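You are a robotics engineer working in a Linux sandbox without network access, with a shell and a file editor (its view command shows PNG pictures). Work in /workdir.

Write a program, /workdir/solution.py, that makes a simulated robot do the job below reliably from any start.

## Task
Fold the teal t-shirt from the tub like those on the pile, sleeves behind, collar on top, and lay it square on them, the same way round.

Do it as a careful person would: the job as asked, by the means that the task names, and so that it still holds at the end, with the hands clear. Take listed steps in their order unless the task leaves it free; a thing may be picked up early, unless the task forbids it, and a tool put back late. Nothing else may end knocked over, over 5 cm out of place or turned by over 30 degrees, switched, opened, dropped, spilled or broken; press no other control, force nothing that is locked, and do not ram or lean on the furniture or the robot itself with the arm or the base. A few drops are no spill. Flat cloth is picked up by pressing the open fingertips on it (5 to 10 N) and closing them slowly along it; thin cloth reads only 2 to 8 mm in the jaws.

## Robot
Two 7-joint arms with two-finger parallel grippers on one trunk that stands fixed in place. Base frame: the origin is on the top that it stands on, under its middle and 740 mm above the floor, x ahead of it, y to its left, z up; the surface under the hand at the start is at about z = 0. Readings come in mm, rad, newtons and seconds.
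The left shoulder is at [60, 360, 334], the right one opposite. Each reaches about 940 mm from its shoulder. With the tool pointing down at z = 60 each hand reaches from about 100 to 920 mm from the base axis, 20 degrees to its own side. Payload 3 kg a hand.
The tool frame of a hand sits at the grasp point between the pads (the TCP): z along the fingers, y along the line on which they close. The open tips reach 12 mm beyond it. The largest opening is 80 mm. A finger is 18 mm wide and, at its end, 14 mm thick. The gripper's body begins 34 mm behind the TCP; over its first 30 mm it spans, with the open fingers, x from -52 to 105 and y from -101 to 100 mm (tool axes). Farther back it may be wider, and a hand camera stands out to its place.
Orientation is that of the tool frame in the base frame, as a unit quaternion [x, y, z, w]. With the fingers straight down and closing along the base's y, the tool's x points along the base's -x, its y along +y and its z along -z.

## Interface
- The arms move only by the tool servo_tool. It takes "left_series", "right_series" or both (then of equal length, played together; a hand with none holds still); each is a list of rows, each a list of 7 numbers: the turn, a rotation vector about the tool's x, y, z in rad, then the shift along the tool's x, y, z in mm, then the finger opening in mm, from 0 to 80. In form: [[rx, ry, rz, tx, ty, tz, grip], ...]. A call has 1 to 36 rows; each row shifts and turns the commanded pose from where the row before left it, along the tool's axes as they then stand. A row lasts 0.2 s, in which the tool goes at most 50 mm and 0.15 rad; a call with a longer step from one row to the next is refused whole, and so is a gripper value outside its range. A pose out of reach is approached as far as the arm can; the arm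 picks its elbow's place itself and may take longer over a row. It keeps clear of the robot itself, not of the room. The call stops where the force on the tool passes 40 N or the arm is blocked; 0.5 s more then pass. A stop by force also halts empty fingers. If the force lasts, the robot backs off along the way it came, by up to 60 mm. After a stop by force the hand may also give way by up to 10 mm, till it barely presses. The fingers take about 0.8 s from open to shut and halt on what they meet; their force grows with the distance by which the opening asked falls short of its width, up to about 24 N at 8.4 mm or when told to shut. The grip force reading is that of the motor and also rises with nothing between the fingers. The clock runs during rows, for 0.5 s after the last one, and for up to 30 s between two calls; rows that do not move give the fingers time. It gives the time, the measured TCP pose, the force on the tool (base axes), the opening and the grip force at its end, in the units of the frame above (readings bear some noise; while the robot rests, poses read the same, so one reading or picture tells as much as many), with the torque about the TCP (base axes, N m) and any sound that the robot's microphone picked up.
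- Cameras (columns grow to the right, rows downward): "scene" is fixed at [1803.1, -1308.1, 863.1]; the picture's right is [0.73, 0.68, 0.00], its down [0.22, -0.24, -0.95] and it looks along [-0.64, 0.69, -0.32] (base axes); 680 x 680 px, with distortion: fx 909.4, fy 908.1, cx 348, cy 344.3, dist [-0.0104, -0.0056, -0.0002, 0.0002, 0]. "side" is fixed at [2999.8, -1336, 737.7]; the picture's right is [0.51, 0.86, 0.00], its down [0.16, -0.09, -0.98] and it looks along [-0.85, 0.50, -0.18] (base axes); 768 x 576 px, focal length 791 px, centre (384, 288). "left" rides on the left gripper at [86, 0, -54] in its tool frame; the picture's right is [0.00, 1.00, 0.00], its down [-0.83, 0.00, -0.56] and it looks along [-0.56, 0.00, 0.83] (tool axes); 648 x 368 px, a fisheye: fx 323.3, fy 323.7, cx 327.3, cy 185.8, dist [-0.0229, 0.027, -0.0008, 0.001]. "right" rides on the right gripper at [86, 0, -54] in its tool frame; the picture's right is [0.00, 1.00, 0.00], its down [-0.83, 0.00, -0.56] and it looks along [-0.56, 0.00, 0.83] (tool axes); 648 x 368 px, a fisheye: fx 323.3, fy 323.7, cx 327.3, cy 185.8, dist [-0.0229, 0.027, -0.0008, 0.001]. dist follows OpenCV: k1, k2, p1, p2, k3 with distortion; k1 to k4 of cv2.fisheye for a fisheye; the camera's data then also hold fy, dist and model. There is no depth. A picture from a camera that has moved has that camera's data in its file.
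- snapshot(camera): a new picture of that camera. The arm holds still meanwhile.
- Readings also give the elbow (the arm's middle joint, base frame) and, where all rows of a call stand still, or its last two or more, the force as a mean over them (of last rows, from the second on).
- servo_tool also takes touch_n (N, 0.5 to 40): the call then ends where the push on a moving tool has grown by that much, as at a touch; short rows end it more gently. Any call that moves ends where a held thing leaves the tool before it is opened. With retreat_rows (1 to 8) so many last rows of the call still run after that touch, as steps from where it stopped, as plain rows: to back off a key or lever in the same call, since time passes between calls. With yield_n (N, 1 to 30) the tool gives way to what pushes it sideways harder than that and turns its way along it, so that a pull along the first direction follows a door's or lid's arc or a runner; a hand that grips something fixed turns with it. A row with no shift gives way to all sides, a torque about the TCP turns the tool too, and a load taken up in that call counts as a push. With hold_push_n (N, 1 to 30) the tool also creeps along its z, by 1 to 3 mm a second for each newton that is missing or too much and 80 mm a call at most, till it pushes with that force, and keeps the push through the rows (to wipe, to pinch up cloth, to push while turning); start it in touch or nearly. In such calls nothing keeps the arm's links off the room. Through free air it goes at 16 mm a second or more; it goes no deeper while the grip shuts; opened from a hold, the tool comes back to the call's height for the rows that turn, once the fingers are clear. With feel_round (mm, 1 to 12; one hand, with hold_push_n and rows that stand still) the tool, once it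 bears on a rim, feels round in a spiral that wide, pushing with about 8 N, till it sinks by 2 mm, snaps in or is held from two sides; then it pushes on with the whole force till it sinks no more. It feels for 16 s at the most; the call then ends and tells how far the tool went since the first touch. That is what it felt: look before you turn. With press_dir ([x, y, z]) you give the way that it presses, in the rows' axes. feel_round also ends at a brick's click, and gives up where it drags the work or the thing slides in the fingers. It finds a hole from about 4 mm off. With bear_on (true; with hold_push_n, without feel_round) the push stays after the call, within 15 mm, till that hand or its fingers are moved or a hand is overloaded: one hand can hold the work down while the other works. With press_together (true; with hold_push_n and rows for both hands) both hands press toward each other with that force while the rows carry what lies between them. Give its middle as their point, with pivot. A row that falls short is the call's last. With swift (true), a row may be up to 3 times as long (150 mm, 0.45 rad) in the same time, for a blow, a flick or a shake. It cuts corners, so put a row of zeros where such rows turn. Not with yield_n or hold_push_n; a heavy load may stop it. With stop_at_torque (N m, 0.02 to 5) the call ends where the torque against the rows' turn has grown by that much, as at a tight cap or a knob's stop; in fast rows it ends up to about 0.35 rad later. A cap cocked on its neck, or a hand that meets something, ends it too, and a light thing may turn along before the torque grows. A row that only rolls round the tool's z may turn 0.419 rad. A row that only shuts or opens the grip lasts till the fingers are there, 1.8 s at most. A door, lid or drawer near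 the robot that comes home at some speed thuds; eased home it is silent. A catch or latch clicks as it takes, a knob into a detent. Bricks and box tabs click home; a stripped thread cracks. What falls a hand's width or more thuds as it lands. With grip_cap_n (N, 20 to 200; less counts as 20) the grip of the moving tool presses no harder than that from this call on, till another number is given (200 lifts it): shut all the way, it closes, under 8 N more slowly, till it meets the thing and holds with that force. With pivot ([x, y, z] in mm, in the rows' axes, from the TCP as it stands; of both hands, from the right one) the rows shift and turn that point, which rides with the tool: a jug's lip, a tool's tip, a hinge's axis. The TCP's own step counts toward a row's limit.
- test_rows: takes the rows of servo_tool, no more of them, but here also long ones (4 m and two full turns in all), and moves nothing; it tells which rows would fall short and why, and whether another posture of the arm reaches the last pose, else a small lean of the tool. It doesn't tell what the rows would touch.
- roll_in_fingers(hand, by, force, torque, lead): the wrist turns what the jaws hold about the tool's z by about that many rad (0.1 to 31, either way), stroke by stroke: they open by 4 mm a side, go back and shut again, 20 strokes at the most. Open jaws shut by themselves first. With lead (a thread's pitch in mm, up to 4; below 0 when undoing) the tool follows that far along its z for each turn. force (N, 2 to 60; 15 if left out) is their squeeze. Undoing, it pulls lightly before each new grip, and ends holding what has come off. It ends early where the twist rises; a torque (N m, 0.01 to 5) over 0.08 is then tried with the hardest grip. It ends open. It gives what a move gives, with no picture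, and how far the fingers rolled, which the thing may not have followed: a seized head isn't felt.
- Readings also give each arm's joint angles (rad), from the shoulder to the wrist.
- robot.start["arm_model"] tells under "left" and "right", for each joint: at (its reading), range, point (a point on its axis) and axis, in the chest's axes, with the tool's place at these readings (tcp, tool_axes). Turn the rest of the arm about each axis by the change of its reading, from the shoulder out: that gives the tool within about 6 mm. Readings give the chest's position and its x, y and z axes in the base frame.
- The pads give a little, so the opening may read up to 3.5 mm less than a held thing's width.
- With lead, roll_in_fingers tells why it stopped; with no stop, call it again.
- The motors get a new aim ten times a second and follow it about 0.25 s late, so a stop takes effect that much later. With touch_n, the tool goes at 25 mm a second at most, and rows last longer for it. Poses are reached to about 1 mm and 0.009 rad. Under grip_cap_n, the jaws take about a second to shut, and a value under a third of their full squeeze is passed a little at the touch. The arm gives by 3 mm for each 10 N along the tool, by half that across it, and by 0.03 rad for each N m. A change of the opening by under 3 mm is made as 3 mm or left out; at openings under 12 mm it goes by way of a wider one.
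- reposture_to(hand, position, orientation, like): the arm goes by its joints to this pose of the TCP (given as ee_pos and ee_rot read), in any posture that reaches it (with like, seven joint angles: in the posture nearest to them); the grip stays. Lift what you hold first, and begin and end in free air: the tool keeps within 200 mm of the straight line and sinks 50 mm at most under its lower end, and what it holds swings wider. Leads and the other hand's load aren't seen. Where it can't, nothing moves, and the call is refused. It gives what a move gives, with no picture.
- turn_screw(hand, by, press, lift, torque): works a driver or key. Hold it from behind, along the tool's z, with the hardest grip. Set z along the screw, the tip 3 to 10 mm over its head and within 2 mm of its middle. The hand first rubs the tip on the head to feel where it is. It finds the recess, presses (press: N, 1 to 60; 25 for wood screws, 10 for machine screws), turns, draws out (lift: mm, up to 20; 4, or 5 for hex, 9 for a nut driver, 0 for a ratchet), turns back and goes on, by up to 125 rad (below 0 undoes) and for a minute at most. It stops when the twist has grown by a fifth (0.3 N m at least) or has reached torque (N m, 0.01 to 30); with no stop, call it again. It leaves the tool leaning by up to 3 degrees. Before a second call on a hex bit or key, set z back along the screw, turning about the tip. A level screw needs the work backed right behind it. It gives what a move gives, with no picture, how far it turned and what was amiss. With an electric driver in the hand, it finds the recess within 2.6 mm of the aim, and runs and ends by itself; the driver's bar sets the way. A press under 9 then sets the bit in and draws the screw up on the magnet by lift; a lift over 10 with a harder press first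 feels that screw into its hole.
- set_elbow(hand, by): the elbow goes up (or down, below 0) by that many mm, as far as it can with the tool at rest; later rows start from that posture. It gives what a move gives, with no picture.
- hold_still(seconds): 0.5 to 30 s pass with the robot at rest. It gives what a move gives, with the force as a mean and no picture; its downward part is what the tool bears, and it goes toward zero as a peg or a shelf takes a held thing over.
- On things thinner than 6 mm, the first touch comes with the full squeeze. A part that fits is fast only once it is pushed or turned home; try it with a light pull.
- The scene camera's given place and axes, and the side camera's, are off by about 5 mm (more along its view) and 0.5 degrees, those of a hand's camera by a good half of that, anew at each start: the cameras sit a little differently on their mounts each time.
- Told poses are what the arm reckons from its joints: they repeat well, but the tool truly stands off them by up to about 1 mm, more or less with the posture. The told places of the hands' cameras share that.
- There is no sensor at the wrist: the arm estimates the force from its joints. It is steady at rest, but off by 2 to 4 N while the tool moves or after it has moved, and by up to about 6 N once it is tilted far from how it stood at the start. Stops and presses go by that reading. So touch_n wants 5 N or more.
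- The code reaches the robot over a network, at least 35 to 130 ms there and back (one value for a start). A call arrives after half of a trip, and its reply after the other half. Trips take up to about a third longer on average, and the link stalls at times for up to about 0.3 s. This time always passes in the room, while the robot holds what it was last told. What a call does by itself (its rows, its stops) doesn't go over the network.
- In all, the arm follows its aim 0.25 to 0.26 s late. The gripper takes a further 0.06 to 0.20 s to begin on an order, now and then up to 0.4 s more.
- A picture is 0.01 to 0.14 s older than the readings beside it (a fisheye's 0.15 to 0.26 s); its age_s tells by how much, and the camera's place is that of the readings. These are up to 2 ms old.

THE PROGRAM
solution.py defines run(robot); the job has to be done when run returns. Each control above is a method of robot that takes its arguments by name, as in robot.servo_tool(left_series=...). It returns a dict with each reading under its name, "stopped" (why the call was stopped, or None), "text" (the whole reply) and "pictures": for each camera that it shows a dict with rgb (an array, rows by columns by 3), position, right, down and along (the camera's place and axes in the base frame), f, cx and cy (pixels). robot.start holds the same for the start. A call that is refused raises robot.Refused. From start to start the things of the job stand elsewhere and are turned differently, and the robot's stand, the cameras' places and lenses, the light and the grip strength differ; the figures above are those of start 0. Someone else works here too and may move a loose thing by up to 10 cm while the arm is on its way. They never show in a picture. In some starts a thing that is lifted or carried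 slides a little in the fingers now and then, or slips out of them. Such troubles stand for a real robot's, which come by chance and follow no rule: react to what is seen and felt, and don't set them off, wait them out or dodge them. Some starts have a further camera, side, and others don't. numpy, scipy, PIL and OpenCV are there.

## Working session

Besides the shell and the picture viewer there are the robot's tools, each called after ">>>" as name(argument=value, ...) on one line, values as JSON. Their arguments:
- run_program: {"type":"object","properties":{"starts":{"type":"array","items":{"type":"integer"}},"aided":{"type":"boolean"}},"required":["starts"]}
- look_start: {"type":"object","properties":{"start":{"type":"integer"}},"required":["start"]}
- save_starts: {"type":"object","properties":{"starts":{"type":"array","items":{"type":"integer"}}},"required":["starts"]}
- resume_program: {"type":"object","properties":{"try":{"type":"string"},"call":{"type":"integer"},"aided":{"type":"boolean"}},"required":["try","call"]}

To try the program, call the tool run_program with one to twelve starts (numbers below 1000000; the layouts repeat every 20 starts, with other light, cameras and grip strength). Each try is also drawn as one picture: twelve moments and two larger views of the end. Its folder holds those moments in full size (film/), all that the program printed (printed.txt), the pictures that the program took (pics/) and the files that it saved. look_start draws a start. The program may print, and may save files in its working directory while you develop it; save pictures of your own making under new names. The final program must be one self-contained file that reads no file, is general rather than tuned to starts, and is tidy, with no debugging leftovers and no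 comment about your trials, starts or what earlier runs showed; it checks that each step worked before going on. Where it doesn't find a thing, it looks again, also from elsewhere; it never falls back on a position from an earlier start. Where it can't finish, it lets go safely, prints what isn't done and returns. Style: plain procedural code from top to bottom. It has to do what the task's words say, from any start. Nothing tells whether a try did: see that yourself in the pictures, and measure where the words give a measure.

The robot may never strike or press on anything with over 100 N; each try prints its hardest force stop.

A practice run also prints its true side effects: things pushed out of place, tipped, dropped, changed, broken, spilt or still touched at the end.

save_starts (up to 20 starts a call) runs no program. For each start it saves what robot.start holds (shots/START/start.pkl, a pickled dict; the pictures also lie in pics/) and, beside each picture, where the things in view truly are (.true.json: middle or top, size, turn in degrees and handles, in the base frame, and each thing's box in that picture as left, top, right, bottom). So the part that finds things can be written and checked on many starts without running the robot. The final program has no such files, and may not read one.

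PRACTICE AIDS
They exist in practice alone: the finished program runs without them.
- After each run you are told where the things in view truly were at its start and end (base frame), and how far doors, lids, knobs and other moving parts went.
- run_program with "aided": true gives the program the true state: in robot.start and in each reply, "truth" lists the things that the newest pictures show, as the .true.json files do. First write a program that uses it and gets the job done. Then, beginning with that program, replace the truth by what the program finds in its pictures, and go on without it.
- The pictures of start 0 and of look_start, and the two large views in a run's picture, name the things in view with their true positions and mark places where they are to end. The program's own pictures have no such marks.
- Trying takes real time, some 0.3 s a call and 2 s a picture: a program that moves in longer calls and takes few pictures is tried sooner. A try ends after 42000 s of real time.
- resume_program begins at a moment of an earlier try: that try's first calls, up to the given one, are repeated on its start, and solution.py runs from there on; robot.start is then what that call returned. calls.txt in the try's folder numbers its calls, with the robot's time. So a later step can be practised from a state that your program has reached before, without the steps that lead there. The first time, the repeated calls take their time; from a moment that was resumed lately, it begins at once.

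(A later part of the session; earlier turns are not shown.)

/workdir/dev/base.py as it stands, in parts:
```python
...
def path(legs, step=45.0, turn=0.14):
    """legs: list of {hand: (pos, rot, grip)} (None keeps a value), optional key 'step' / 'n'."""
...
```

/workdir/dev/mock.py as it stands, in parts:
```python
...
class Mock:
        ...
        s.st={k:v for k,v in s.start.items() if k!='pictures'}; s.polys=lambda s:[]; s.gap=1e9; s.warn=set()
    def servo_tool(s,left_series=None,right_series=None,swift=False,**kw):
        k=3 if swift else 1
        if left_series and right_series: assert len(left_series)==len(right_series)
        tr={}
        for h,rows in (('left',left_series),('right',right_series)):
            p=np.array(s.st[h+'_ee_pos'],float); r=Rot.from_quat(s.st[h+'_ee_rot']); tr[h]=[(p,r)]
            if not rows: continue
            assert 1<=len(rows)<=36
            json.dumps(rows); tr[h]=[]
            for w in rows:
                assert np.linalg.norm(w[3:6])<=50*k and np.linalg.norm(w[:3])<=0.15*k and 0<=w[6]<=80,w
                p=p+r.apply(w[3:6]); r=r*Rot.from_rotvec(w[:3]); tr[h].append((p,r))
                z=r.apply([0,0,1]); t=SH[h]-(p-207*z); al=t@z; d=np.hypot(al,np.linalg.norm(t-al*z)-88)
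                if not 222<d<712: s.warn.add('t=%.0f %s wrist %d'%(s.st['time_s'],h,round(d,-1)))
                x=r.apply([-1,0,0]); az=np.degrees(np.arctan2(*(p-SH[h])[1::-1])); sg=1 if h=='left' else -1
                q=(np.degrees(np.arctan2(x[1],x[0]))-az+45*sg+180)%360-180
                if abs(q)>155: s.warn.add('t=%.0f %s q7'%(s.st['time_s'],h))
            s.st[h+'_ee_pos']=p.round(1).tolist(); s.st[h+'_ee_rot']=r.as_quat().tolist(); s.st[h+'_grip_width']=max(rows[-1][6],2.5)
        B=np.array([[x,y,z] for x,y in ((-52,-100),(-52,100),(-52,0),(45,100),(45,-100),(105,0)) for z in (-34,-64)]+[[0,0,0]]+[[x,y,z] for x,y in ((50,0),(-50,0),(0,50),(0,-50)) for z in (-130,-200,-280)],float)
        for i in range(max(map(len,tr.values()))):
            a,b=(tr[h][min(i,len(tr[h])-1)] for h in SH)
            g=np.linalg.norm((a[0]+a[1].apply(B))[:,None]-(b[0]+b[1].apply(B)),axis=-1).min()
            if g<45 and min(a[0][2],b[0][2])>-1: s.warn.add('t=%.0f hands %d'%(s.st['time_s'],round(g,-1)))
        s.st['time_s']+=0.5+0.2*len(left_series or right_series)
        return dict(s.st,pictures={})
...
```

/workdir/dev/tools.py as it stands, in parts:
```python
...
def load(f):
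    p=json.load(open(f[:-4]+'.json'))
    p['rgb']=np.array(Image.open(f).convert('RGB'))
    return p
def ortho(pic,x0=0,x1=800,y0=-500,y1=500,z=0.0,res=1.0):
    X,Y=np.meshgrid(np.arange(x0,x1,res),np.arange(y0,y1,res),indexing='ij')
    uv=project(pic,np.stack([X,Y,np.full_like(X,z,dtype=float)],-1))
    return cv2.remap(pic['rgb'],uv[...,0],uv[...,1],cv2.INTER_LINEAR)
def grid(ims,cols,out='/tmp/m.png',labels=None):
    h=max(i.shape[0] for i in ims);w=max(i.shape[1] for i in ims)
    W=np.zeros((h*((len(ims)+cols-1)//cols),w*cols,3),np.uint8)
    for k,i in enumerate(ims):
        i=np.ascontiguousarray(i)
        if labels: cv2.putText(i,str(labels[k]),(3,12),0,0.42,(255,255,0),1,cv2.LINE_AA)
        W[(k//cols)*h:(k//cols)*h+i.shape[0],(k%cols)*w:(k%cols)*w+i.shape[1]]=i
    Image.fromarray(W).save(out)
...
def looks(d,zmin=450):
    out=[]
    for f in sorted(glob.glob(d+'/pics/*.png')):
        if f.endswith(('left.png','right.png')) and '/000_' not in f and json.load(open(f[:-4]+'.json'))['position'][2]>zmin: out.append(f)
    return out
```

View /tmp/m.png

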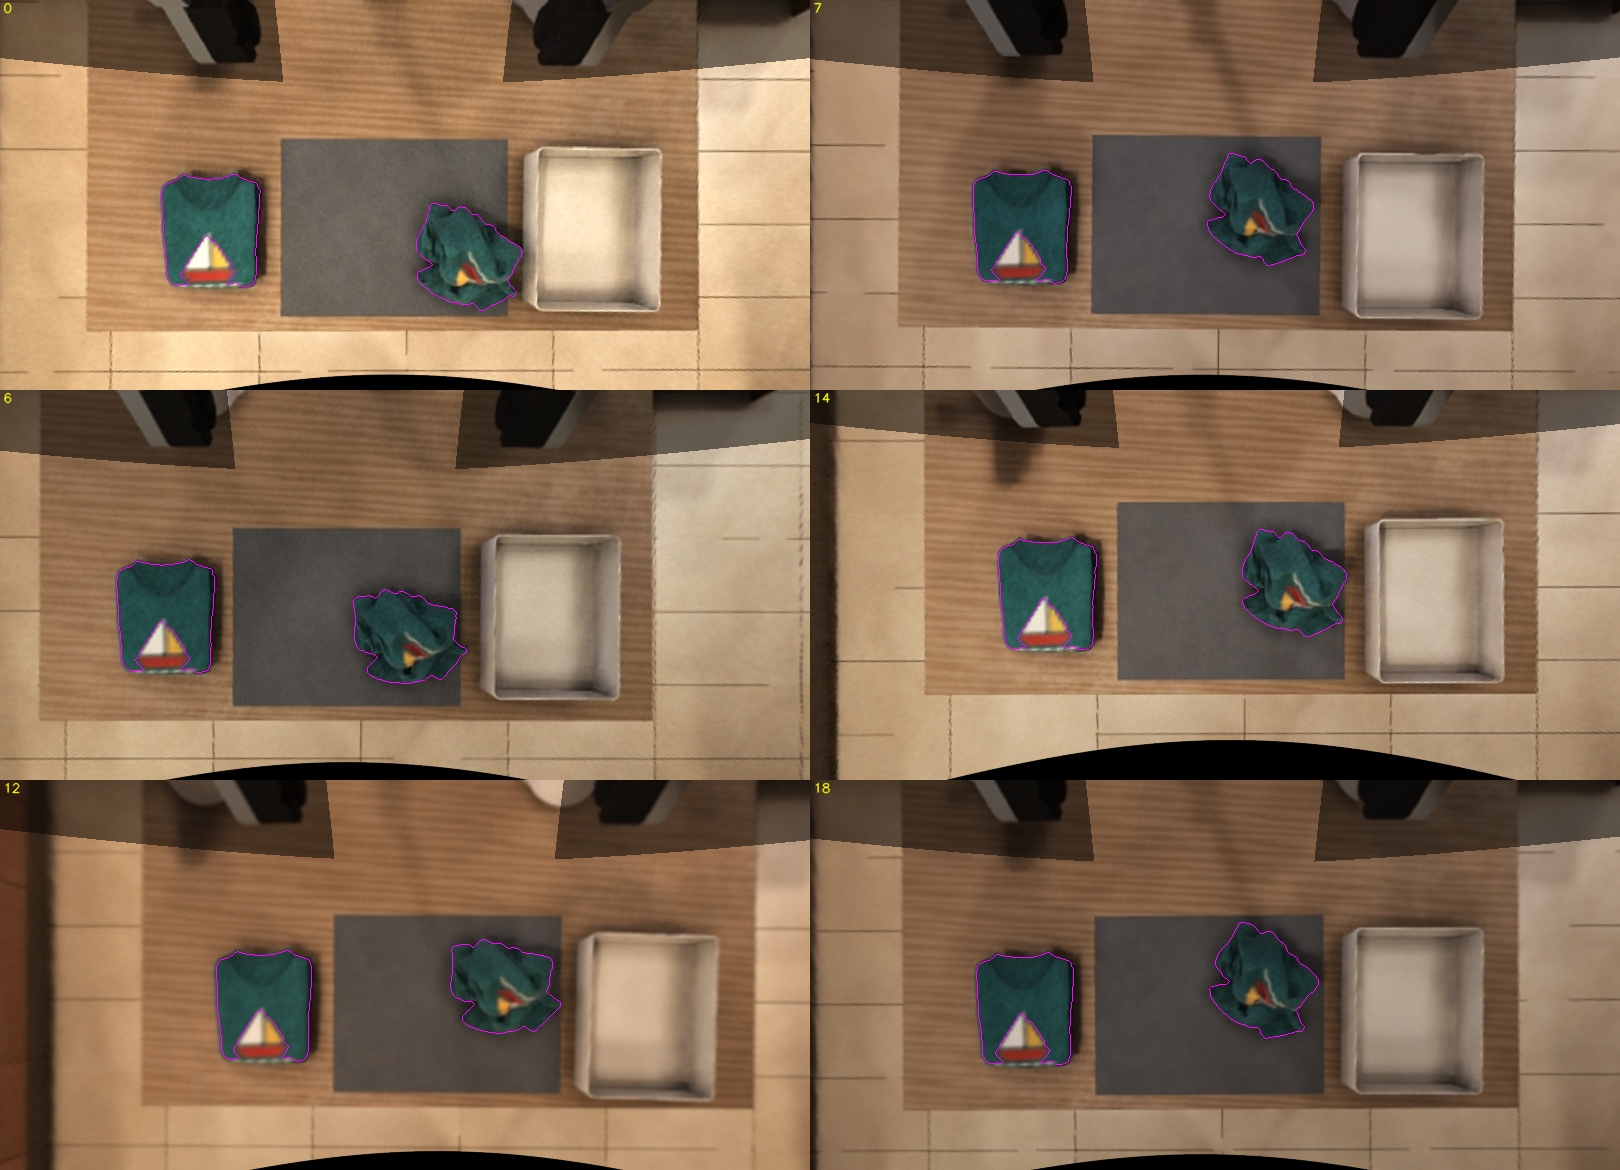

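>>> run_program(starts=[0,1,7,9,10,13,15,18,20,12,6,14], aided=true)

```text
start 0: the program ran to its end; ended at 108 s after 37 calls; force stops 0; side effects: none; picture: runs/008_start0/film.png
truly, at the start (base frame, mm): teal t-shirt middle [587.0, 171.0, 31.0], its own corners (two of the hem, then the upper outer ends) [[577.0, 204.0, 8.0], [569.0, 178.0, 1.0], [499.0, 116.0, 1.0], [688.0, 195.0, 2.0]], the middle of its top edge [603.0, 127.0, 2.0], 21% lying open; white washing tub middle [533.0, 404.0, 35.0], turned 89.0 degrees; folded teal t-shirt middle [534.0, -325.0, 31.0], turned 91.0 degrees; folded teal t-shirt middle [535.0, -328.0, 10.0], turned 89.0 degrees
truly, at the end (base frame, mm): teal t-shirt middle [422.0, 31.0, 5.0], its own corners (two of the hem, then the upper outer ends) [[648.0, 190.0, 10.0], [641.0, -129.0, 8.0], [332.0, -168.0, 1.0], [358.0, 198.0, 1.0]], the middle of its top edge [246.0, 34.0, 2.0], 91% lying open; folded teal t-shirt middle [534.0, -325.0, 31.0], turned 91.0 degrees
VARIANT 7 O S O False 115

start 1: the program ran to its end; ended at 91 s after 35 calls; force stops 0; side effects: none; picture: runs/008_start1/film.png
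truly, at the start (base frame, mm): teal t-shirt middle [571.0, 138.0, 31.0], its own corners (two of the hem, then the upper outer ends) [[573.0, 172.0, 8.0], [557.0, 150.0, 1.0], [470.0, 115.0, 1.0], [674.0, 126.0, 2.0]], the middle of its top edge [571.0, 90.0, 2.0], 21% lying open; folded teal t-shirt middle [534.0, -325.0, 31.0], turned 91.0 degrees; white washing tub middle [539.0, 431.0, 35.0], turned 92.0 degrees; folded teal t-shirt middle [535.0, -328.0, 10.0], turned 89.0 degrees
truly, at the end (base frame, mm): teal t-shirt middle [455.0, 25.0, 5.0], its own corners (two of the hem, then the upper outer ends) [[660.0, 136.0, 2.0], [678.0, -120.0, 4.0], [368.0, -198.0, 7.0], [377.0, 160.0, 1.0]], the middle of its top edge [257.0, 28.0, 2.0], 91% lying open; folded teal t-shirt middle [534.0, -325.0, 31.0], turned 91.0 degrees
VARIANT 8 static static S True 115

start 7: the program ran to its end; ended at 91 s after 37 calls; force stops 0; side effects: none; picture: runs/008_start7/film.png
truly, at the start (base frame, mm): teal t-shirt middle [498.0, 132.0, 31.0], its own corners (two of the hem, then the upper outer ends) [[491.0, 166.0, 8.0], [481.0, 141.0, 1.0], [405.0, 86.0, 1.0], [601.0, 146.0, 2.0]], the middle of its top edge [510.0, 86.0, 2.0], 21% lying open; white washing tub middle [547.0, 417.0, 35.0], turned 90.0 degrees; folded teal t-shirt middle [534.0, -325.0, 31.0], turned 91.0 degrees; folded teal t-shirt middle [535.0, -328.0, 10.0], turned 89.0 degrees; cutlery caddy middle [530.0, 470.0, -145.0], turned 90.0 degrees; teaspoon cup middle [420.0, 470.0, -142.0], turned 90.0 degrees
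truly, at the end (base frame, mm): teal t-shirt middle [439.0, 33.0, 3.0], its own corners (two of the hem, then the upper outer ends) [[660.0, 201.0, 11.0], [669.0, -114.0, 14.0], [336.0, -207.0, 5.0], [324.0, 267.0, 1.0]], the middle of its top edge [240.0, 29.0, 2.0], 99% lying open; folded teal t-shirt middle [534.0, -325.0, 31.0], turned 91.0 degrees
VARIANT 5 O B S True 150

start 9: the program ran to its end; ended at 93 s after 36 calls; force stops 0; side effects: none; picture: runs/008_start9/film.png
truly, at the start (base frame, mm): teal t-shirt middle [506.0, 125.0, 31.0], its own corners (two of the hem, then the upper outer ends) [[491.0, 156.0, 8.0], [487.0, 129.0, 1.0], [427.0, 57.0, 1.0], [602.0, 163.0, 2.0]], the middle of its top edge [528.0, 83.0, 2.0], 22% lying open; folded teal t-shirt middle [534.0, -325.0, 31.0], turned 91.0 degrees; folded teal t-shirt middle [535.0, -328.0, 10.0], turned 89.0 degrees; white washing tub middle [554.0, 403.0, 35.0], turned 89.0 degrees
truly, at the end (base frame, mm): teal t-shirt middle [445.0, 13.0, 5.0], its own corners (two of the hem, then the upper outer ends) [[663.0, 158.0, 10.0], [673.0, -97.0, 9.0], [378.0, -162.0, 1.0], [346.0, 169.0, 3.0]], the middle of its top edge [246.0, 0.0, 2.0], 90% lying open; folded teal t-shirt middle [534.0, -325.0, 31.0], turned 91.0 degrees
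VARIANT 1 O static O True 115

start 10: the program ran to its end; ended at 85 s after 34 calls; force stops 0; side effects: none; picture: runs/008_start10/film.png
truly, at the start (base frame, mm): teal t-shirt middle [512.0, 125.0, 30.0], its own corners (two of the hem, then the upper outer ends) [[507.0, 159.0, 8.0], [496.0, 135.0, 1.0], [417.0, 83.0, 1.0], [616.0, 134.0, 2.0]], the middle of its top edge [522.0, 79.0, 2.0], 22% lying open; white washing tub middle [540.0, 410.0, 35.0], turned 90.0 degrees; folded teal t-shirt middle [534.0, -325.0, 31.0], turned 91.0 degrees; folded teal t-shirt middle [535.0, -328.0, 10.0], turned 89.0 degrees; cutlery caddy middle [530.0, 470.0, -145.0], turned 90.0 degrees; teaspoon cup middle [420.0, 470.0, -142.0], turned 90.0 degrees
truly, at the end (base frame, mm): teal t-shirt middle [442.0, 24.0, 4.0], its own corners (two of the hem, then the upper outer ends) [[657.0, 192.0, 2.0], [675.0, -130.0, 7.0], [353.0, -135.0, 1.0], [349.0, 189.0, 1.0]], the middle of its top edge [246.0, 13.0, 2.0], 94% lying open; folded teal t-shirt middle [534.0, -325.0, 31.0], turned 91.0 degrees
VARIANT 0 static static static True 115

start 13: the program ran to its end; ended at 78 s after 27 calls; force stops 0; side effects: none; picture: runs/008_start13/film.png
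truly, at the start (base frame, mm): teal t-shirt middle [493.0, 148.0, 31.0], its own corners (two of the hem, then the upper outer ends) [[489.0, 182.0, 8.0], [477.0, 158.0, 1.0], [397.0, 109.0, 1.0], [597.0, 155.0, 2.0]], the middle of its top edge [502.0, 102.0, 2.0], 21% lying open; white washing tub middle [533.0, 410.0, 35.0], turned 90.0 degrees; folded teal t-shirt middle [534.0, -325.0, 31.0], turned 91.0 degrees; folded teal t-shirt middle [535.0, -328.0, 10.0], turned 89.0 degrees
truly, at the end (base frame, mm): teal t-shirt middle [486.0, -157.0, 20.0], its own corners (two of the hem, then the upper outer ends) [[481.0, -144.0, 1.0], [484.0, -147.0, 8.0], [316.0, -197.0, 8.0], [519.0, -114.0, 1.0]], the middle of its top edge [533.0, -218.0, 9.0], 24% lying open; folded teal t-shirt middle [495.0, -332.0, 31.0], turned 145.0 degrees
VARIANT 11 O A S False 150
    return umr_minimum(a, axis, None, out, keepdims, initial, where)
ValueError: zero-size array to reduction operation minimum which has no identity

start 15: the program ran to its end; ended at 52 s after 17 calls; force stops 0; side effects: none; picture: runs/008_start15/film.png
truly, at the start (base frame, mm): teal t-shirt middle [554.0, 156.0, 31.0], its own corners (two of the hem, then the upper outer ends) [[549.0, 190.0, 8.0], [538.0, 166.0, 1.0], [459.0, 115.0, 1.0], [658.0, 165.0, 2.0]], the middle of its top edge [564.0, 110.0, 2.0], 22% lying open; white washing tub middle [540.0, 410.0, 35.0], turned 90.0 degrees; folded teal t-shirt middle [534.0, -325.0, 31.0], turned 91.0 degrees; folded teal t-shirt middle [535.0, -328.0, 10.0], turned 89.0 degrees; cutlery caddy middle [530.0, 470.0, -145.0], turned 90.0 degrees
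truly, at the end (base frame, mm): teal t-shirt middle [512.0, -191.0, 28.0], its own corners (two of the hem, then the upper outer ends) [[549.0, -158.0, 9.0], [564.0, -179.0, 36.0], [328.0, -219.0, 1.0], [575.0, -120.0, 1.0]], the middle of its top edge [527.0, -262.0, 43.0], 25% lying open; folded teal t-shirt middle [534.0, -325.0, 31.0], turned 91.0 degrees
VARIANT 3 O A static False 150
solution.py:246: RuntimeWarning: invalid value encountered in arccos
  say("pinch", *[x for h, (xy, yaw) in spots.items() for x in (h, np.array(xy), round(yaw), "lean", round(np.degrees(np.arccos(-rots[h].apply(UP)[2]))))])
EXC p.degrees(np.arccos(-rots[h].apply(UP)[2]))))])
                                                                                                      ~~~~~^^^^^^^^^^^^^^^^^^^^^^^^^^^^^^^^^^^^^^^^^^^^^^
ValueError: cannot convert float NaN to integer

start 18: the program ran to its end; ended at 92 s after 36 calls; force stops 0; side effects: none; picture: runs/008_start18/film.png
truly, at the start (base frame, mm): teal t-shirt middle [483.0, 135.0, 31.0], its own corners (two of the hem, then the upper outer ends) [[481.0, 169.0, 8.0], [468.0, 146.0, 1.0], [385.0, 102.0, 1.0], [587.0, 133.0, 2.0]], the middle of its top edge [488.0, 87.0, 2.0], 21% lying open; white washing tub middle [543.0, 407.0, 35.0], turned 89.0 degrees; folded teal t-shirt middle [534.0, -325.0, 31.0], turned 91.0 degrees; folded teal t-shirt middle [535.0, -328.0, 10.0], turned 89.0 degrees; teaspoon cup middle [420.0, 470.0, -142.0], turned 90.0 degrees; cutlery caddy middle [530.0, 470.0, -145.0], turned 90.0 degrees; caddy handle middle [420.0, 200.0, -146.0], turned 90.0 degrees
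truly, at the end (base frame, mm): teal t-shirt middle [432.0, 1.0, 3.0], its own corners (two of the hem, then the upper outer ends) [[654.0, 170.0, 13.0], [662.0, -151.0, 7.0], [332.0, -228.0, 9.0], [302.0, 229.0, 8.0]], the middle of its top edge [246.0, -16.0, 2.0], 96% lying open; folded teal t-shirt middle [534.0, -325.0, 31.0], turned 91.0 degrees
VARIANT 4 static B O True 150

start 20: the program ran to its end; ended at 104 s after 35 calls; force stops 0; side effects: none; picture: runs/008_start20/film.png
truly, at the start (base frame, mm): teal t-shirt middle [587.0, 171.0, 31.0], its own corners (two of the hem, then the upper outer ends) [[577.0, 204.0, 8.0], [569.0, 178.0, 1.0], [499.0, 116.0, 1.0], [688.0, 195.0, 2.0]], the middle of its top edge [603.0, 127.0, 2.0], 21% lying open; white washing tub middle [533.0, 404.0, 35.0], turned 89.0 degrees; folded teal t-shirt middle [534.0, -325.0, 31.0], turned 91.0 degrees; folded teal t-shirt middle [535.0, -328.0, 10.0], turned 89.0 degrees; cutlery caddy middle [530.0, 470.0, -145.0], turned 90.0 degrees
truly, at the end (base frame, mm): teal t-shirt middle [442.0, 41.0, 5.0], its own corners (two of the hem, then the upper outer ends) [[682.0, 161.0, 7.0], [647.0, -139.0, 2.0], [330.0, -137.0, 1.0], [358.0, 186.0, 1.0]], the middle of its top edge [258.0, 77.0, 2.0], 90% lying open; folded teal t-shirt middle [534.0, -325.0, 31.0], turned 91.0 degrees
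VARIANT 6 static S static False 115

start 12: the program ran to its end; ended at 100 s after 35 calls; force stops 0; side effects: none; picture: runs/008_start12/film.png
truly, at the start (base frame, mm): teal t-shirt middle [493.0, 238.0, 31.0], its own corners (two of the hem, then the upper outer ends) [[472.0, 265.0, 8.0], [474.0, 238.0, 1.0], [428.0, 156.0, 1.0], [580.0, 293.0, 2.0]], the middle of its top edge [523.0, 201.0, 2.0], 22% lying open; folded teal t-shirt middle [534.0, -225.0, 31.0], turned 91.0 degrees; white washing tub middle [552.0, 503.0, 35.0], turned 89.0 degrees; folded teal t-shirt middle [535.0, -228.0, 10.0], turned 89.0 degrees
truly, at the end (base frame, mm): teal t-shirt middle [431.0, 165.0, 4.0], its own corners (two of the hem, then the upper outer ends) [[676.0, 261.0, 2.0], [620.0, -34.0, 6.0], [266.0, -32.0, 3.0], [407.0, 343.0, 16.0]], the middle of its top edge [248.0, 216.0, 2.0], 91% lying open
VARIANT 9 O static static True 150

start 6: the program ran to its end; ended at 46 s after 16 calls; force stops 0; side effects: none; picture: runs/008_start6/film.png
truly, at the start (base frame, mm): teal t-shirt middle [566.0, 47.0, 31.0], its own corners (two of the hem, then the upper outer ends) [[544.0, 73.0, 8.0], [547.0, 46.0, 1.0], [506.0, -38.0, 1.0], [650.0, 107.0, 2.0]], the middle of its top edge [598.0, 11.0, 2.0], 21% lying open; white washing tub middle [529.0, 312.0, 35.0], turned 90.0 degrees; folded teal t-shirt middle [527.0, -419.0, 31.0], turned 91.0 degrees; folded teal t-shirt middle [528.0, -423.0, 10.0], turned 89.0 degrees
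truly, at the end (base frame, mm): teal t-shirt middle [351.0, -136.0, 10.0], its own corners (two of the hem, then the upper outer ends) [[538.0, -24.0, 3.0], [446.0, -279.0, 9.0], [302.0, -298.0, 1.0], [291.0, 105.0, 13.0]], the middle of its top edge [414.0, -99.0, 10.0], 52% lying open
VARIANT 10 static A O False 150
solution.py:246: RuntimeWarning: invalid value encountered in arccos
  say("pinch", *[x for h, (xy, yaw) in spots.items() for x in (h, np.array(xy), round(yaw), "lean", round(np.degrees(np.arccos(-rots[h].apply(UP)[2]))))])
EXC p.degrees(np.arccos(-rots[h].apply(UP)[2]))))])
                                                                                                      ~~~~~^^^^^^^^^^^^^^^^^^^^^^^^^^^^^^^^^^^^^^^^^^^^^^
ValueError: cannot convert float NaN to integer

start 14: the program ran to its end; ended at 99 s after 36 calls; force stops 1, the hardest at 53 N; side effects: none; picture: runs/008_start14/film.png
truly, at the start (base frame, mm): teal t-shirt middle [463.0, 200.0, 31.0], its own corners (two of the hem, then the upper outer ends) [[454.0, 233.0, 8.0], [446.0, 207.0, 1.0], [375.0, 146.0, 1.0], [565.0, 223.0, 2.0]], the middle of its top edge [479.0, 155.0, 2.0], 21% lying open; white washing tub middle [498.0, 463.0, 35.0], turned 90.0 degrees; folded teal t-shirt middle [484.0, -275.0, 31.0], turned 91.0 degrees
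truly, at the end (base frame, mm): teal t-shirt middle [399.0, 85.0, 4.0], its own corners (two of the hem, then the upper outer ends) [[610.0, 205.0, 2.0], [621.0, -74.0, 5.0], [285.0, -148.0, 7.0], [296.0, 310.0, 1.0]], the middle of its top edge [207.0, 96.0, 2.0], 97% lying open
VARIANT 2 static A S False 115
```

```bash
cd /workdir; cat > dev/show.py <<'E'
"""show.py RUN [res] [cols] [first] [last] [starts...]: maps of every look, one row per start -> /tmp/m.png"""
import sys; sys.path.insert(0,'/workdir/dev')
from tools import *
run=sys.argv[1]; res=float(sys.argv[2]); cols=int(sys.argv[3]); a,b=int(sys.argv[4]),int(sys.argv[5]); only=sys.argv[6:]
ds=glob.glob(f'/workdir/runs/{run}_*')
if only: ds=[d for s in only for d in ds if d.endswith('start'+s)]
def var(d):
    t=open(d+'/printed.txt').readline().strip(); return t[8:] if t.startswith('VARIANT') else '0'
if not only: ds.sort(key=lambda d:(int(var(d).split()[0]),int(d.split('start')[-1])))
ims=[];lab=[]
for d in ds:
    fs=looks(d); p0=load(fs[0]) if fs else None
    fs=fs[a:b] if b else fs[a:]
    n=(b-a) if b else len(fs)
    for k in range(n):
        if k<len(fs):
            x,y,_=p0['position']
            ims.append(ortho(load(fs[k]),x-350,x+230,y-300,y+300,z=4,res=res)); lab.append('s'+d.split('start')[-1]+' '+os.path.basename(fs[k])[:3]+' '+(var(d) if k==0 else ''))
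        else: ims.append(np.zeros((10,10,3),np.uint8)); lab.append('')
grid(ims,cols,'/tmp/m.png',lab)
E
python3 dev/show.py 008 2.0 6 1 4
```

```text
(no output)
```

View /tmp/m.png

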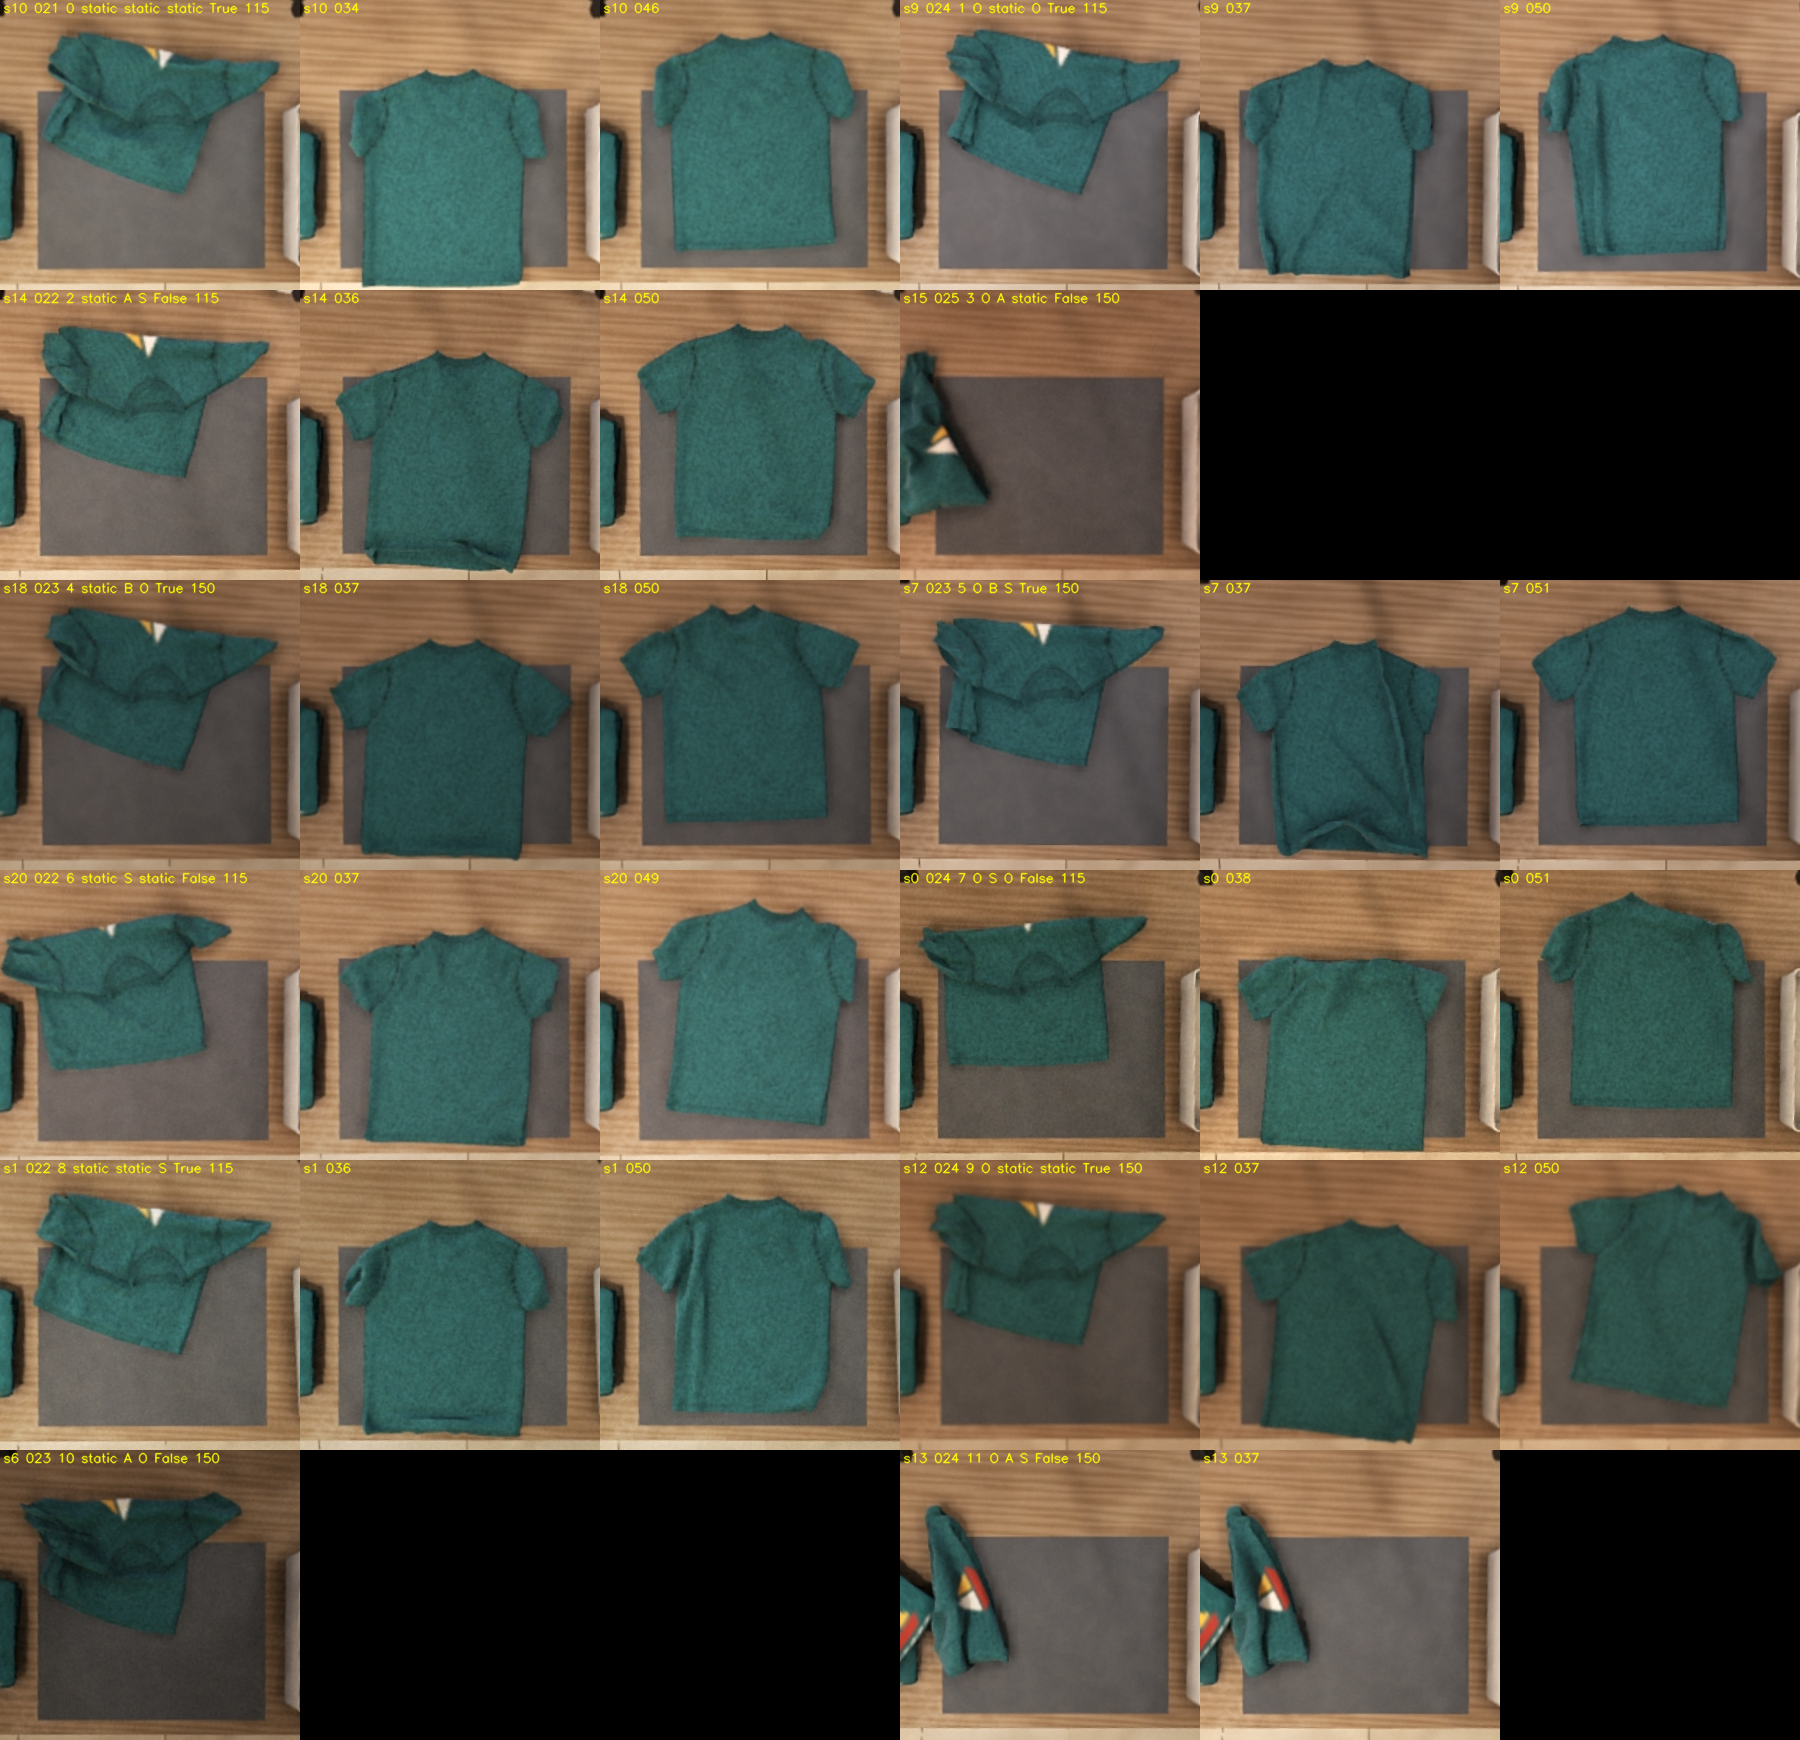

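```bash
cd /workdir; sed -n 3,16p runs/008_start13/log.txt | cut -c1-210; echo; sed -n 10,16p runs/008_start15/log.txt | cut -c1-210; echo; grep -h -B1 -A1 -E "SHORT|force|left the|slip" runs/008_start14/log.txt | cut -c1-260; echo; grep -E "SHORT|[a-z]{4} [a-z]{3,}.*\| l" runs/008_*/log.txt | cut -c1-200
```

```text
    truth {'centre': [493.0, 148.0, 31.0], 'top_z': 101.0, 'own_corners': [[489.0, 182.0, 8.0], [477.0, 158.0, 1.0], [397.0, 109.0, 1.0], [597.0, 155.0, 2.0]], 'lies_open': 0.21, 'neck': [502.0, 102.0, 2.0]}
    ends [378.0, 104.0] [586.0, 240.0]
#3 t=9.2 r=36 move 12 {}   | l 479,356,329 F0,0,0 w80.0 f0 q3=-0.2 | r 379,-479,419 F0,2,0 w80.0 f0 q3=-0.5
    pinch right [399.9, 109.7] 83 lean 0
#4 t=13.4 r=91 move 18 {}   | l 479,355,329 F-1,0,0 w80.0 f0 q3=-0.2 | r 401,109,20 F-1,0,5 w43.8 f0 q3=0.1
#5 t=20.9 r=529 move 7 {'hold_push_n': 7, 'grip_cap_n': 200}   | l 479,355,329 F-1,0,0 w80.0 f0 q3=-0.2 | r 402,110,20 F1,1,6 w6.6 f10 q3=0.1
#6 t=23.3 r=635 move 5 {}   | l 567,214,248 F-1,0,0 w80.0 f0 q3=-0.0 | r 347,-30,76 F0,1,0 w6.1 f9 q3=0.2
#7 t=23.3 r=641 snap | l 567,214,248 F-1,0,0 w80.0 f0 q3=-0.0 | r 347,-30,76 F0,1,0 w6.1 f9 q3=0.2
    truth {'centre': [442.0, 86.0, 29.0], 'top_z': 84.0, 'own_corners': [[464.0, 149.0, 5.0], [445.0, 122.0, 1.0], [333.0, -20.0, 54.0], [583.0, 127.0, 3.0]], 'lies_open': 0.28, 'neck': [481.0, 73.0, 4.0]}
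    pinch left [575.2, 125.2] -90 lean 0
#8 t=25.6 r=726 move 8 {}   | l 575,125,18 F-1,1,1 w44.0 f0 q3=0.0 | r 347,-30,76 F0,1,0 w6.1 f8 q3=0.2
#9 t=33.2 r=1131 move 7 {'hold_push_n': 7, 'grip_cap_n': 200}   | l 575,125,16 F-1,0,5 w4.4 f4 q3=0.0 | r 347,-30,76 F0,1,0 w6.1 f9 q3=0.2
#10 t=36.5 r=1273 move 9 {}   | l 510,189,386 F0,0,-1 w4.4 f4 q3=0.1 | r 508,-162,389 F0,1,-1 w6.1 f9 q3=0.0
#11 t=39.4 r=1385 move 18 {'touch_n': 5}  stopped in row 11 (left hand): the force on the tool changed by as much as was asked; the commanded pose now lies on the row's line, as far along as the tool got | l 50

#7 t=23.8 r=639 snap | l 628,224,250 F0,0,-1 w80.0 f0 q3=0.1 | r 407,-25,76 F1,0,0 w4.0 f3 q3=0.1
    truth {'centre': [508.0, 105.0, 27.0], 'top_z': 79.0, 'own_corners': [[527.0, 156.0, 7.0], [504.0, 124.0, 1.0], [395.0, -28.0, 44.0], [654.0, 157.0, 3.0]], 'lies_open': 0.31, 'neck': [560.0, 98.0, 2.0]}
    pinch left [646.2, 155.1] -90 lean 0
#8 t=26.5 r=742 move 7 {}   | l 645,153,17 F1,0,0 w44.1 f0 q3=0.1 | r 407,-25,76 F1,0,0 w4.0 f4 q3=0.1
#9 t=33.7 r=1072 move 7 {'hold_push_n': 7, 'grip_cap_n': 200}   | l 646,152,16 F0,0,7 w4.8 f4 q3=0.1 | r 407,-25,76 F1,0,0 w4.0 f4 q3=0.1
#10 t=36.2 r=1180 move 10 {}   | l 507,191,385 F2,-1,-1 w4.6 f3 q3=0.2 | r 507,-160,391 F0,1,-1 w3.8 f3 q3=0.0
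#11 t=39.3 r=1292 move 17 {'touch_n': 5}  stopped in row 14 (left hand): the held thing left the tool; the commanded pose is now the measured one | l 508,256,389 F1,-1,0 w0.0 f21 q3=0.1 | r 509,-224,389 F0,-1,0

#10 t=31.5 r=1003 move 10 {}   | l 456,241,386 F2,0,-2 w4.6 f4 q3=0.1 | r 459,-110,390 F1,0,0 w4.2 f27 q3=-0.2
#11 t=33.5 r=1083 move 17 {'touch_n': 5}  stopped in row 7 (left hand): the force on the tool changed by as much as was asked; the commanded pose now lies on the row's line, as far along as the tool got | l 458,267,386 F1,-1,-1 w4.9 f4 q3=0.1 | r 460,-136,388 
#12 t=36.6 r=1215 move 11 {'swift': True}   | l 379,263,389 F1,0,-1 w4.9 f4 q3=0.1 | r 378,-133,390 F0,1,0 w4.2 f27 q3=-0.1
--
#19 t=60.6 r=1787 move 11 {}   | l 478,187,468 F1,0,0 w4.6 f5 q3=0.1 | r 480,-38,468 F1,0,0 w3.4 f3 q3=-0.2
#20 t=63.5 r=1860 move 13 {'touch_n': 5}  stopped in row 12 (left hand): the force on the tool changed by as much as was asked; the commanded pose now lies on the row's line, as far along as the tool got | l 478,232,470 F0,-3,0 w4.6 f4 q3=0.0 | r 478,-82,469 F
#21 t=63.5 r=1864 snap | l 478,232,470 F0,-3,0 w4.6 f4 q3=0.0 | r 478,-82,469 F2,3,1 w2.3 f27 q3=-0.3
--
#27 t=76.3 r=2020 move 18 {}   | l 288,188,17 F0,1,0 w44.1 f0 q3=0.3 | r 302,-42,15 F0,-1,0 w44.1 f0 q3=0.0
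#28 t=80.4 r=2145 move 7 {'hold_push_n': 7, 'grip_cap_n': 200}  stopped in row 7 (left hand): the force on the tool passed its limit at 53 N (the readings are from after the stop); the commanded pose is now the measured one | l 288,188,16 F-1,0,5 w2.7 f27 q3=0
#29 t=83.6 r=2228 move 12 {}   | l 460,165,460 F0,0,-2 w2.7 f27 q3=0.5 | r 459,-16,459 F0,0,0 w4.2 f4 q3=0.0
#30 t=86.3 r=2270 move 11 {'touch_n': 5}  stopped in row 11 (left hand): the force on the tool changed by as much as was asked; the commanded pose now lies on the row's line, as far along as the tool got | l 459,208,459 F0,1,0 w2.7 f27 q3=0.4 | r 459,-58,459 F
#31 t=86.3 r=2274 snap | l 459,208,459 F0,1,0 w2.7 f27 q3=0.4 | r 459,-58,459 F0,0,1 w2.3 f27 q3=-0.0

runs/008_start0/log.txt:#11 t=35.7 r=1077 move 18 {'touch_n': 5}  stopped in row 11 (right hand): the force on the tool changed by as much as was asked; the commanded pose now lies on the row's line, 
runs/008_start0/log.txt:#21 t=66.6 r=1769 move 13 {'touch_n': 5}  stopped in row 12 (left hand): the force on the tool changed by as much as was asked; the commanded pose now lies on the row's line, a
runs/008_start0/log.txt:#31 t=97.8 r=2410 move 12 {'touch_n': 5}  stopped in row 12 (right hand): the force on the tool changed by as much as was asked; the commanded pose now lies on the row's line, 
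runs/008_start1/log.txt:#11 t=31.0 r=881 move 17 {'touch_n': 5}  stopped in row 9 (left hand): the force on the tool changed by as much as was asked; the commanded pose now lies on the row's line, as 
runs/008_start1/log.txt:#20 t=54.5 r=1453 move 12 {'touch_n': 5}  stopped in row 9 (right hand): the force on the tool changed by as much as was asked; the commanded pose now lies on the row's line, a
runs/008_start1/log.txt:#29 t=78.9 r=1912 move 12 {'touch_n': 5}  stopped in row 10 (right hand): the force on the tool changed by as much as was asked; the commanded pose now lies on the row's line, 
runs/008_start10/log.txt:#11 t=28.1 r=788 move 18 {'touch_n': 5}  stopped in row 10 (right hand): the force on the tool changed by as much as was asked; the commanded pose now lies on the row's line, 
runs/008_start10/log.txt:#20 t=51.9 r=1407 move 13 {'touch_n': 5}  stopped in row 10 (left hand): the force on the tool changed by as much as was asked; the commanded pose now lies on the row's line, 
runs/008_start10/log.txt:#29 t=74.9 r=1890 move 12 {'touch_n': 5}  stopped in row 11 (right hand): the force on the tool changed by as much as was asked; the commanded pose now lies on the row's line,
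runs/008_start12/log.txt:#11 t=31.0 r=901 move 17 {'touch_n': 5}  stopped in row 10 (right hand): the force on the tool changed by as much as was asked; the commanded pose now lies on the row's line, 
runs/008_start12/log.txt:#21 t=60.0 r=1602 move 13 {'touch_n': 5}  stopped in row 12 (left hand): the force on the tool changed by as much as was asked; the commanded pose now lies on the row's line, 
runs/008_start12/log.txt:#30 t=88.8 r=2193 move 12 {'touch_n': 5}  stopped in row 12 (right hand): the force on the tool changed by as much as was asked; the commanded pose now lies on the row's line,
runs/008_start13/log.txt:#11 t=39.4 r=1385 move 18 {'touch_n': 5}  stopped in row 11 (left hand): the force on the tool changed by as much as was asked; the commanded pose now lies on the row's line, 
runs/008_start13/log.txt:#18 t=58.3 r=1718 move 18 {} SHORT  | l 593,-72,139 F-2,7,3 w44.0 f0 q3=0.7 | r 614,-174,132 F0,-5,-3 w44.0 f0 q3=0.4
runs/008_start14/log.txt:#11 t=33.5 r=1083 move 17 {'touch_n': 5}  stopped in row 7 (left hand): the force on the tool changed by as much as was asked; the commanded pose now lies on the row's line, a
runs/008_start14/log.txt:#20 t=63.5 r=1860 move 13 {'touch_n': 5}  stopped in row 12 (left hand): the force on the tool changed by as much as was asked; the commanded pose now lies on the row's line, 
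runs/008_start14/log.txt:#28 t=80.4 r=2145 move 7 {'hold_push_n': 7, 'grip_cap_n': 200}  stopped in row 7 (left hand): the force on the tool passed its limit at 53 N (the readings are from after the s
runs/008_start14/log.txt:#30 t=86.3 r=2270 move 11 {'touch_n': 5}  stopped in row 11 (left hand): the force on the tool changed by as much as was asked; the commanded pose now lies on the row's line, 
runs/008_start15/log.txt:#11 t=39.3 r=1292 move 17 {'touch_n': 5}  stopped in row 14 (left hand): the held thing left the tool; the commanded pose is now the measured one | l 508,256,389 F1,-1,0 w0.0 
runs/008_start18/log.txt:#11 t=33.6 r=1072 move 18 {'touch_n': 5}  stopped in row 9 (right hand): the force on the tool changed by as much as was asked; the commanded pose now lies on the row's line, 
runs/008_start18/log.txt:#20 t=58.2 r=1693 move 12 {'touch_n': 5}  stopped in row 9 (left hand): the force on the tool changed by as much as was asked; the commanded pose now lies on the row's line, a
runs/008_start18/log.txt:#30 t=81.1 r=2155 move 12 {'touch_n': 5}  stopped in row 12 (right hand): the force on the tool changed by as much as was asked; the commanded pose now lies on the row's line,
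runs/008_start20/log.txt:#11 t=33.3 r=1037 move 18 {'touch_n': 5}  stopped in row 12 (right hand): the force on the tool changed by as much as was asked; the commanded pose now lies on the row's line,
runs/008_start20/log.txt:#20 t=62.9 r=1738 move 13 {'touch_n': 5}  stopped in row 12 (right hand): the force on the tool changed by as much as was asked; the commanded pose now lies on the row's line,
runs/008_start20/log.txt:#30 t=94.3 r=2358 move 11 {'touch_n': 5}  stopped in row 11 (right hand): the force on the tool changed by as much as was asked; the commanded pose now lies on the row's line,
runs/008_start6/log.txt:#11 t=33.3 r=1175 move 18 {'touch_n': 5}  stopped in row 10 (left hand): the force on the tool changed by as much as was asked; the commanded pose now lies on the row's line, a
runs/008_start7/log.txt:#11 t=28.4 r=776 move 18 {'touch_n': 5}  stopped in row 7 (right hand): the force on the tool changed by as much as was asked; the commanded pose now lies on the row's line, as
runs/008_start7/log.txt:#21 t=52.6 r=1433 move 13 {'touch_n': 5}  stopped in row 9 (left hand): the force on the tool changed by as much as was asked; the commanded pose now lies on the row's line, as
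runs/008_start7/log.txt:#31 t=77.2 r=1890 move 12 {'touch_n': 5}  stopped in row 12 (right hand): the force on the tool changed by as much as was asked; the commanded pose now lies on the row's line, 
runs/008_start9/log.txt:#11 t=33.2 r=1085 move 18 {'touch_n': 5}  stopped in row 9 (left hand): the force on the tool changed by as much as was asked; the commanded pose now lies on the row's line, as
runs/008_start9/log.txt:#21 t=55.2 r=1635 move 12 {'touch_n': 5}  stopped in row 4 (left hand): the force on the tool changed by as much as was asked; the commanded pose now lies on the row's line, as
runs/008_start9/log.txt:#30 t=83.1 r=2241 move 12 {'touch_n': 5}  stopped in row 11 (left hand): the force on the tool changed by as much as was asked; the commanded pose now lies on the row's line, a
```

```bash
cd /workdir && for d in runs/008_*; do echo $d $(head -1 $d/printed.txt|cut -c8-); grep hold_push $d/log.txt | sed -E 's/.* t=([0-9.]+).*\| l [^ ]*,(-?[0-9]+) F[^ ]*,(-?[0-9]+) (w[^ ]* f[^ ]*).*\| r [^ ]*,(-?[0-9]+) F[^ ]*,(-?[0-9]+) (w[^ ]* f[^ ]*).*/[L z\2 F\3 \4 R z\5 F\6 \7]/' | sed -E 's/[LR] z[0-9]{3} F[-0-9]+ w[^ ]* f[-0-9]+//' | tr '\n' ' '; echo; done; cat runs/008_start18/calls.txt | tr '\n' ' ' | sed 's/servo_tool//g; s/ s / /g'
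```

```text
runs/008_start0 7 O S O False 115
[ R z20 F6 w7.6 f5] [L z16 F7 w3.5 f24 R z77 F1 w6.8 f4] [L z15 F7 w6.2 f3 R z15 F6 w5.7 f4] [L z16 F7 w6.8 f4 R z14 F6 w5.1 f6] 
runs/008_start1 8 static static S True 115
[ R z20 F8 w5.7 f6] [L z16 F6 w2.7 f36 R z77 F0 w5.3 f5] [L z14 F7 w2.7 f36 R z15 F6 w2.7 f36] [L z14 F5 w2.7 f36 R z14 F6 w3.0 f36] 
runs/008_start10 0 static static static True 115
[ R z20 F7 w3.1 f38] [L z16 F7 w3.4 f40 R z77 F0 w3.1 f39] [L z14 F6 w2.6 f38 R z14 F6 w2.3 f39] [L z14 F4 w3.1 f39 R z14 F6 w2.9 f40] 
runs/008_start12 9 O static static True 150
[ R z20 F7 w5.5 f10] [L z15 F7 w1.8 f44 R z78 F1 w5.3 f8] [L z14 F7 w3.3 f44 R z17 F6 w3.5 f6] [L z16 F5 w2.4 f14 R z14 F7 w2.2 f45] 
runs/008_start13 11 O A S False 150
[ R z20 F6 w6.6 f10] [L z16 F5 w4.4 f4 R z76 F0 w6.1 f9] [ R z119 F0 w0.0 f20] 
runs/008_start14 2 static A S False 115
[ R z20 F6 w4.2 f27] [L z15 F7 w4.9 f4 R z78 F1 w4.2 f27] [L z14 F7 w5.3 f7 R z15 F7 w3.4 f4] [L z16 F5 w2.7 f27 R z14 F2 w4.6 f4] 
runs/008_start15 3 O A static False 150
[ R z20 F7 w4.6 f5] [L z16 F7 w4.8 f4 R z76 F0 w4.0 f4] 
runs/008_start18 4 static B O True 150
[ R z20 F7 w6.2 f14] [L z16 F6 w4.6 f4 R z77 F-2 w5.4 f27] [L z14 F7 w3.2 f27 R z15 F6 w3.8 f27] [L z15 F8 w2.4 f27 R z14 F6 w3.0 f27] 
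runs/008_start20 6 static S static False 115
[ R z21 F6 w5.3 f4] [L z15 F6 w3.5 f30 R z76 F0 w4.8 f3] [L z14 F7 w3.4 f4 R z15 F7 w1.9 f30] [L z14 F13 w2.5 f31 R z14 F6 w3.7 f11] 
runs/008_start6 10 static A O False 150
[ R z20 F7 w5.0 f9] [L z15 F6 w1.9 f41 R z79 F0 w4.6 f8] 
runs/008_start7 5 O B S True 150
[ R z20 F6 w4.4 f22] [L z17 F5 w3.8 f22 R z78 F2 w4.2 f22] [L z15 F5 w3.8 f22 R z15 F7 w4.0 f22] [L z17 F5 w2.7 f22 R z16 F6 w2.1 f22] 
runs/008_start9 1 O static O True 115
[ R z19 F7 w6.0 f3] [L z15 F8 w3.6 f24 R z78 F0 w4.0 f24] [L z14 F7 w3.0 f24 R z15 F7 w2.6 f24] [L z14 F7 w3.2 f24 R z14 F4 w4.4 f6] 
1 5.9  2 6.0 snapshot 3 9.2  4 13.4  5 15.8  6 18.4  7 18.5 snapshot 8 21.4  9 27.6  10 31.2  11 33.6  12 36.8  13 41.2  14 42.8  15 46.6  16 46.7 snapshot 17 50.5  18 52.9  19 55.9  20 58.2  21 58.3 snapshot 22 59.1  23 63.3  24 65.3  25 68.9  26 69.0 snapshot 27 73.0  28 75.0  29 78.0  30 81.1  31 81.2 snapshot 32 82.7  33 85.9  34 87.7  35 91.5  36 91.6 snapshot 
```

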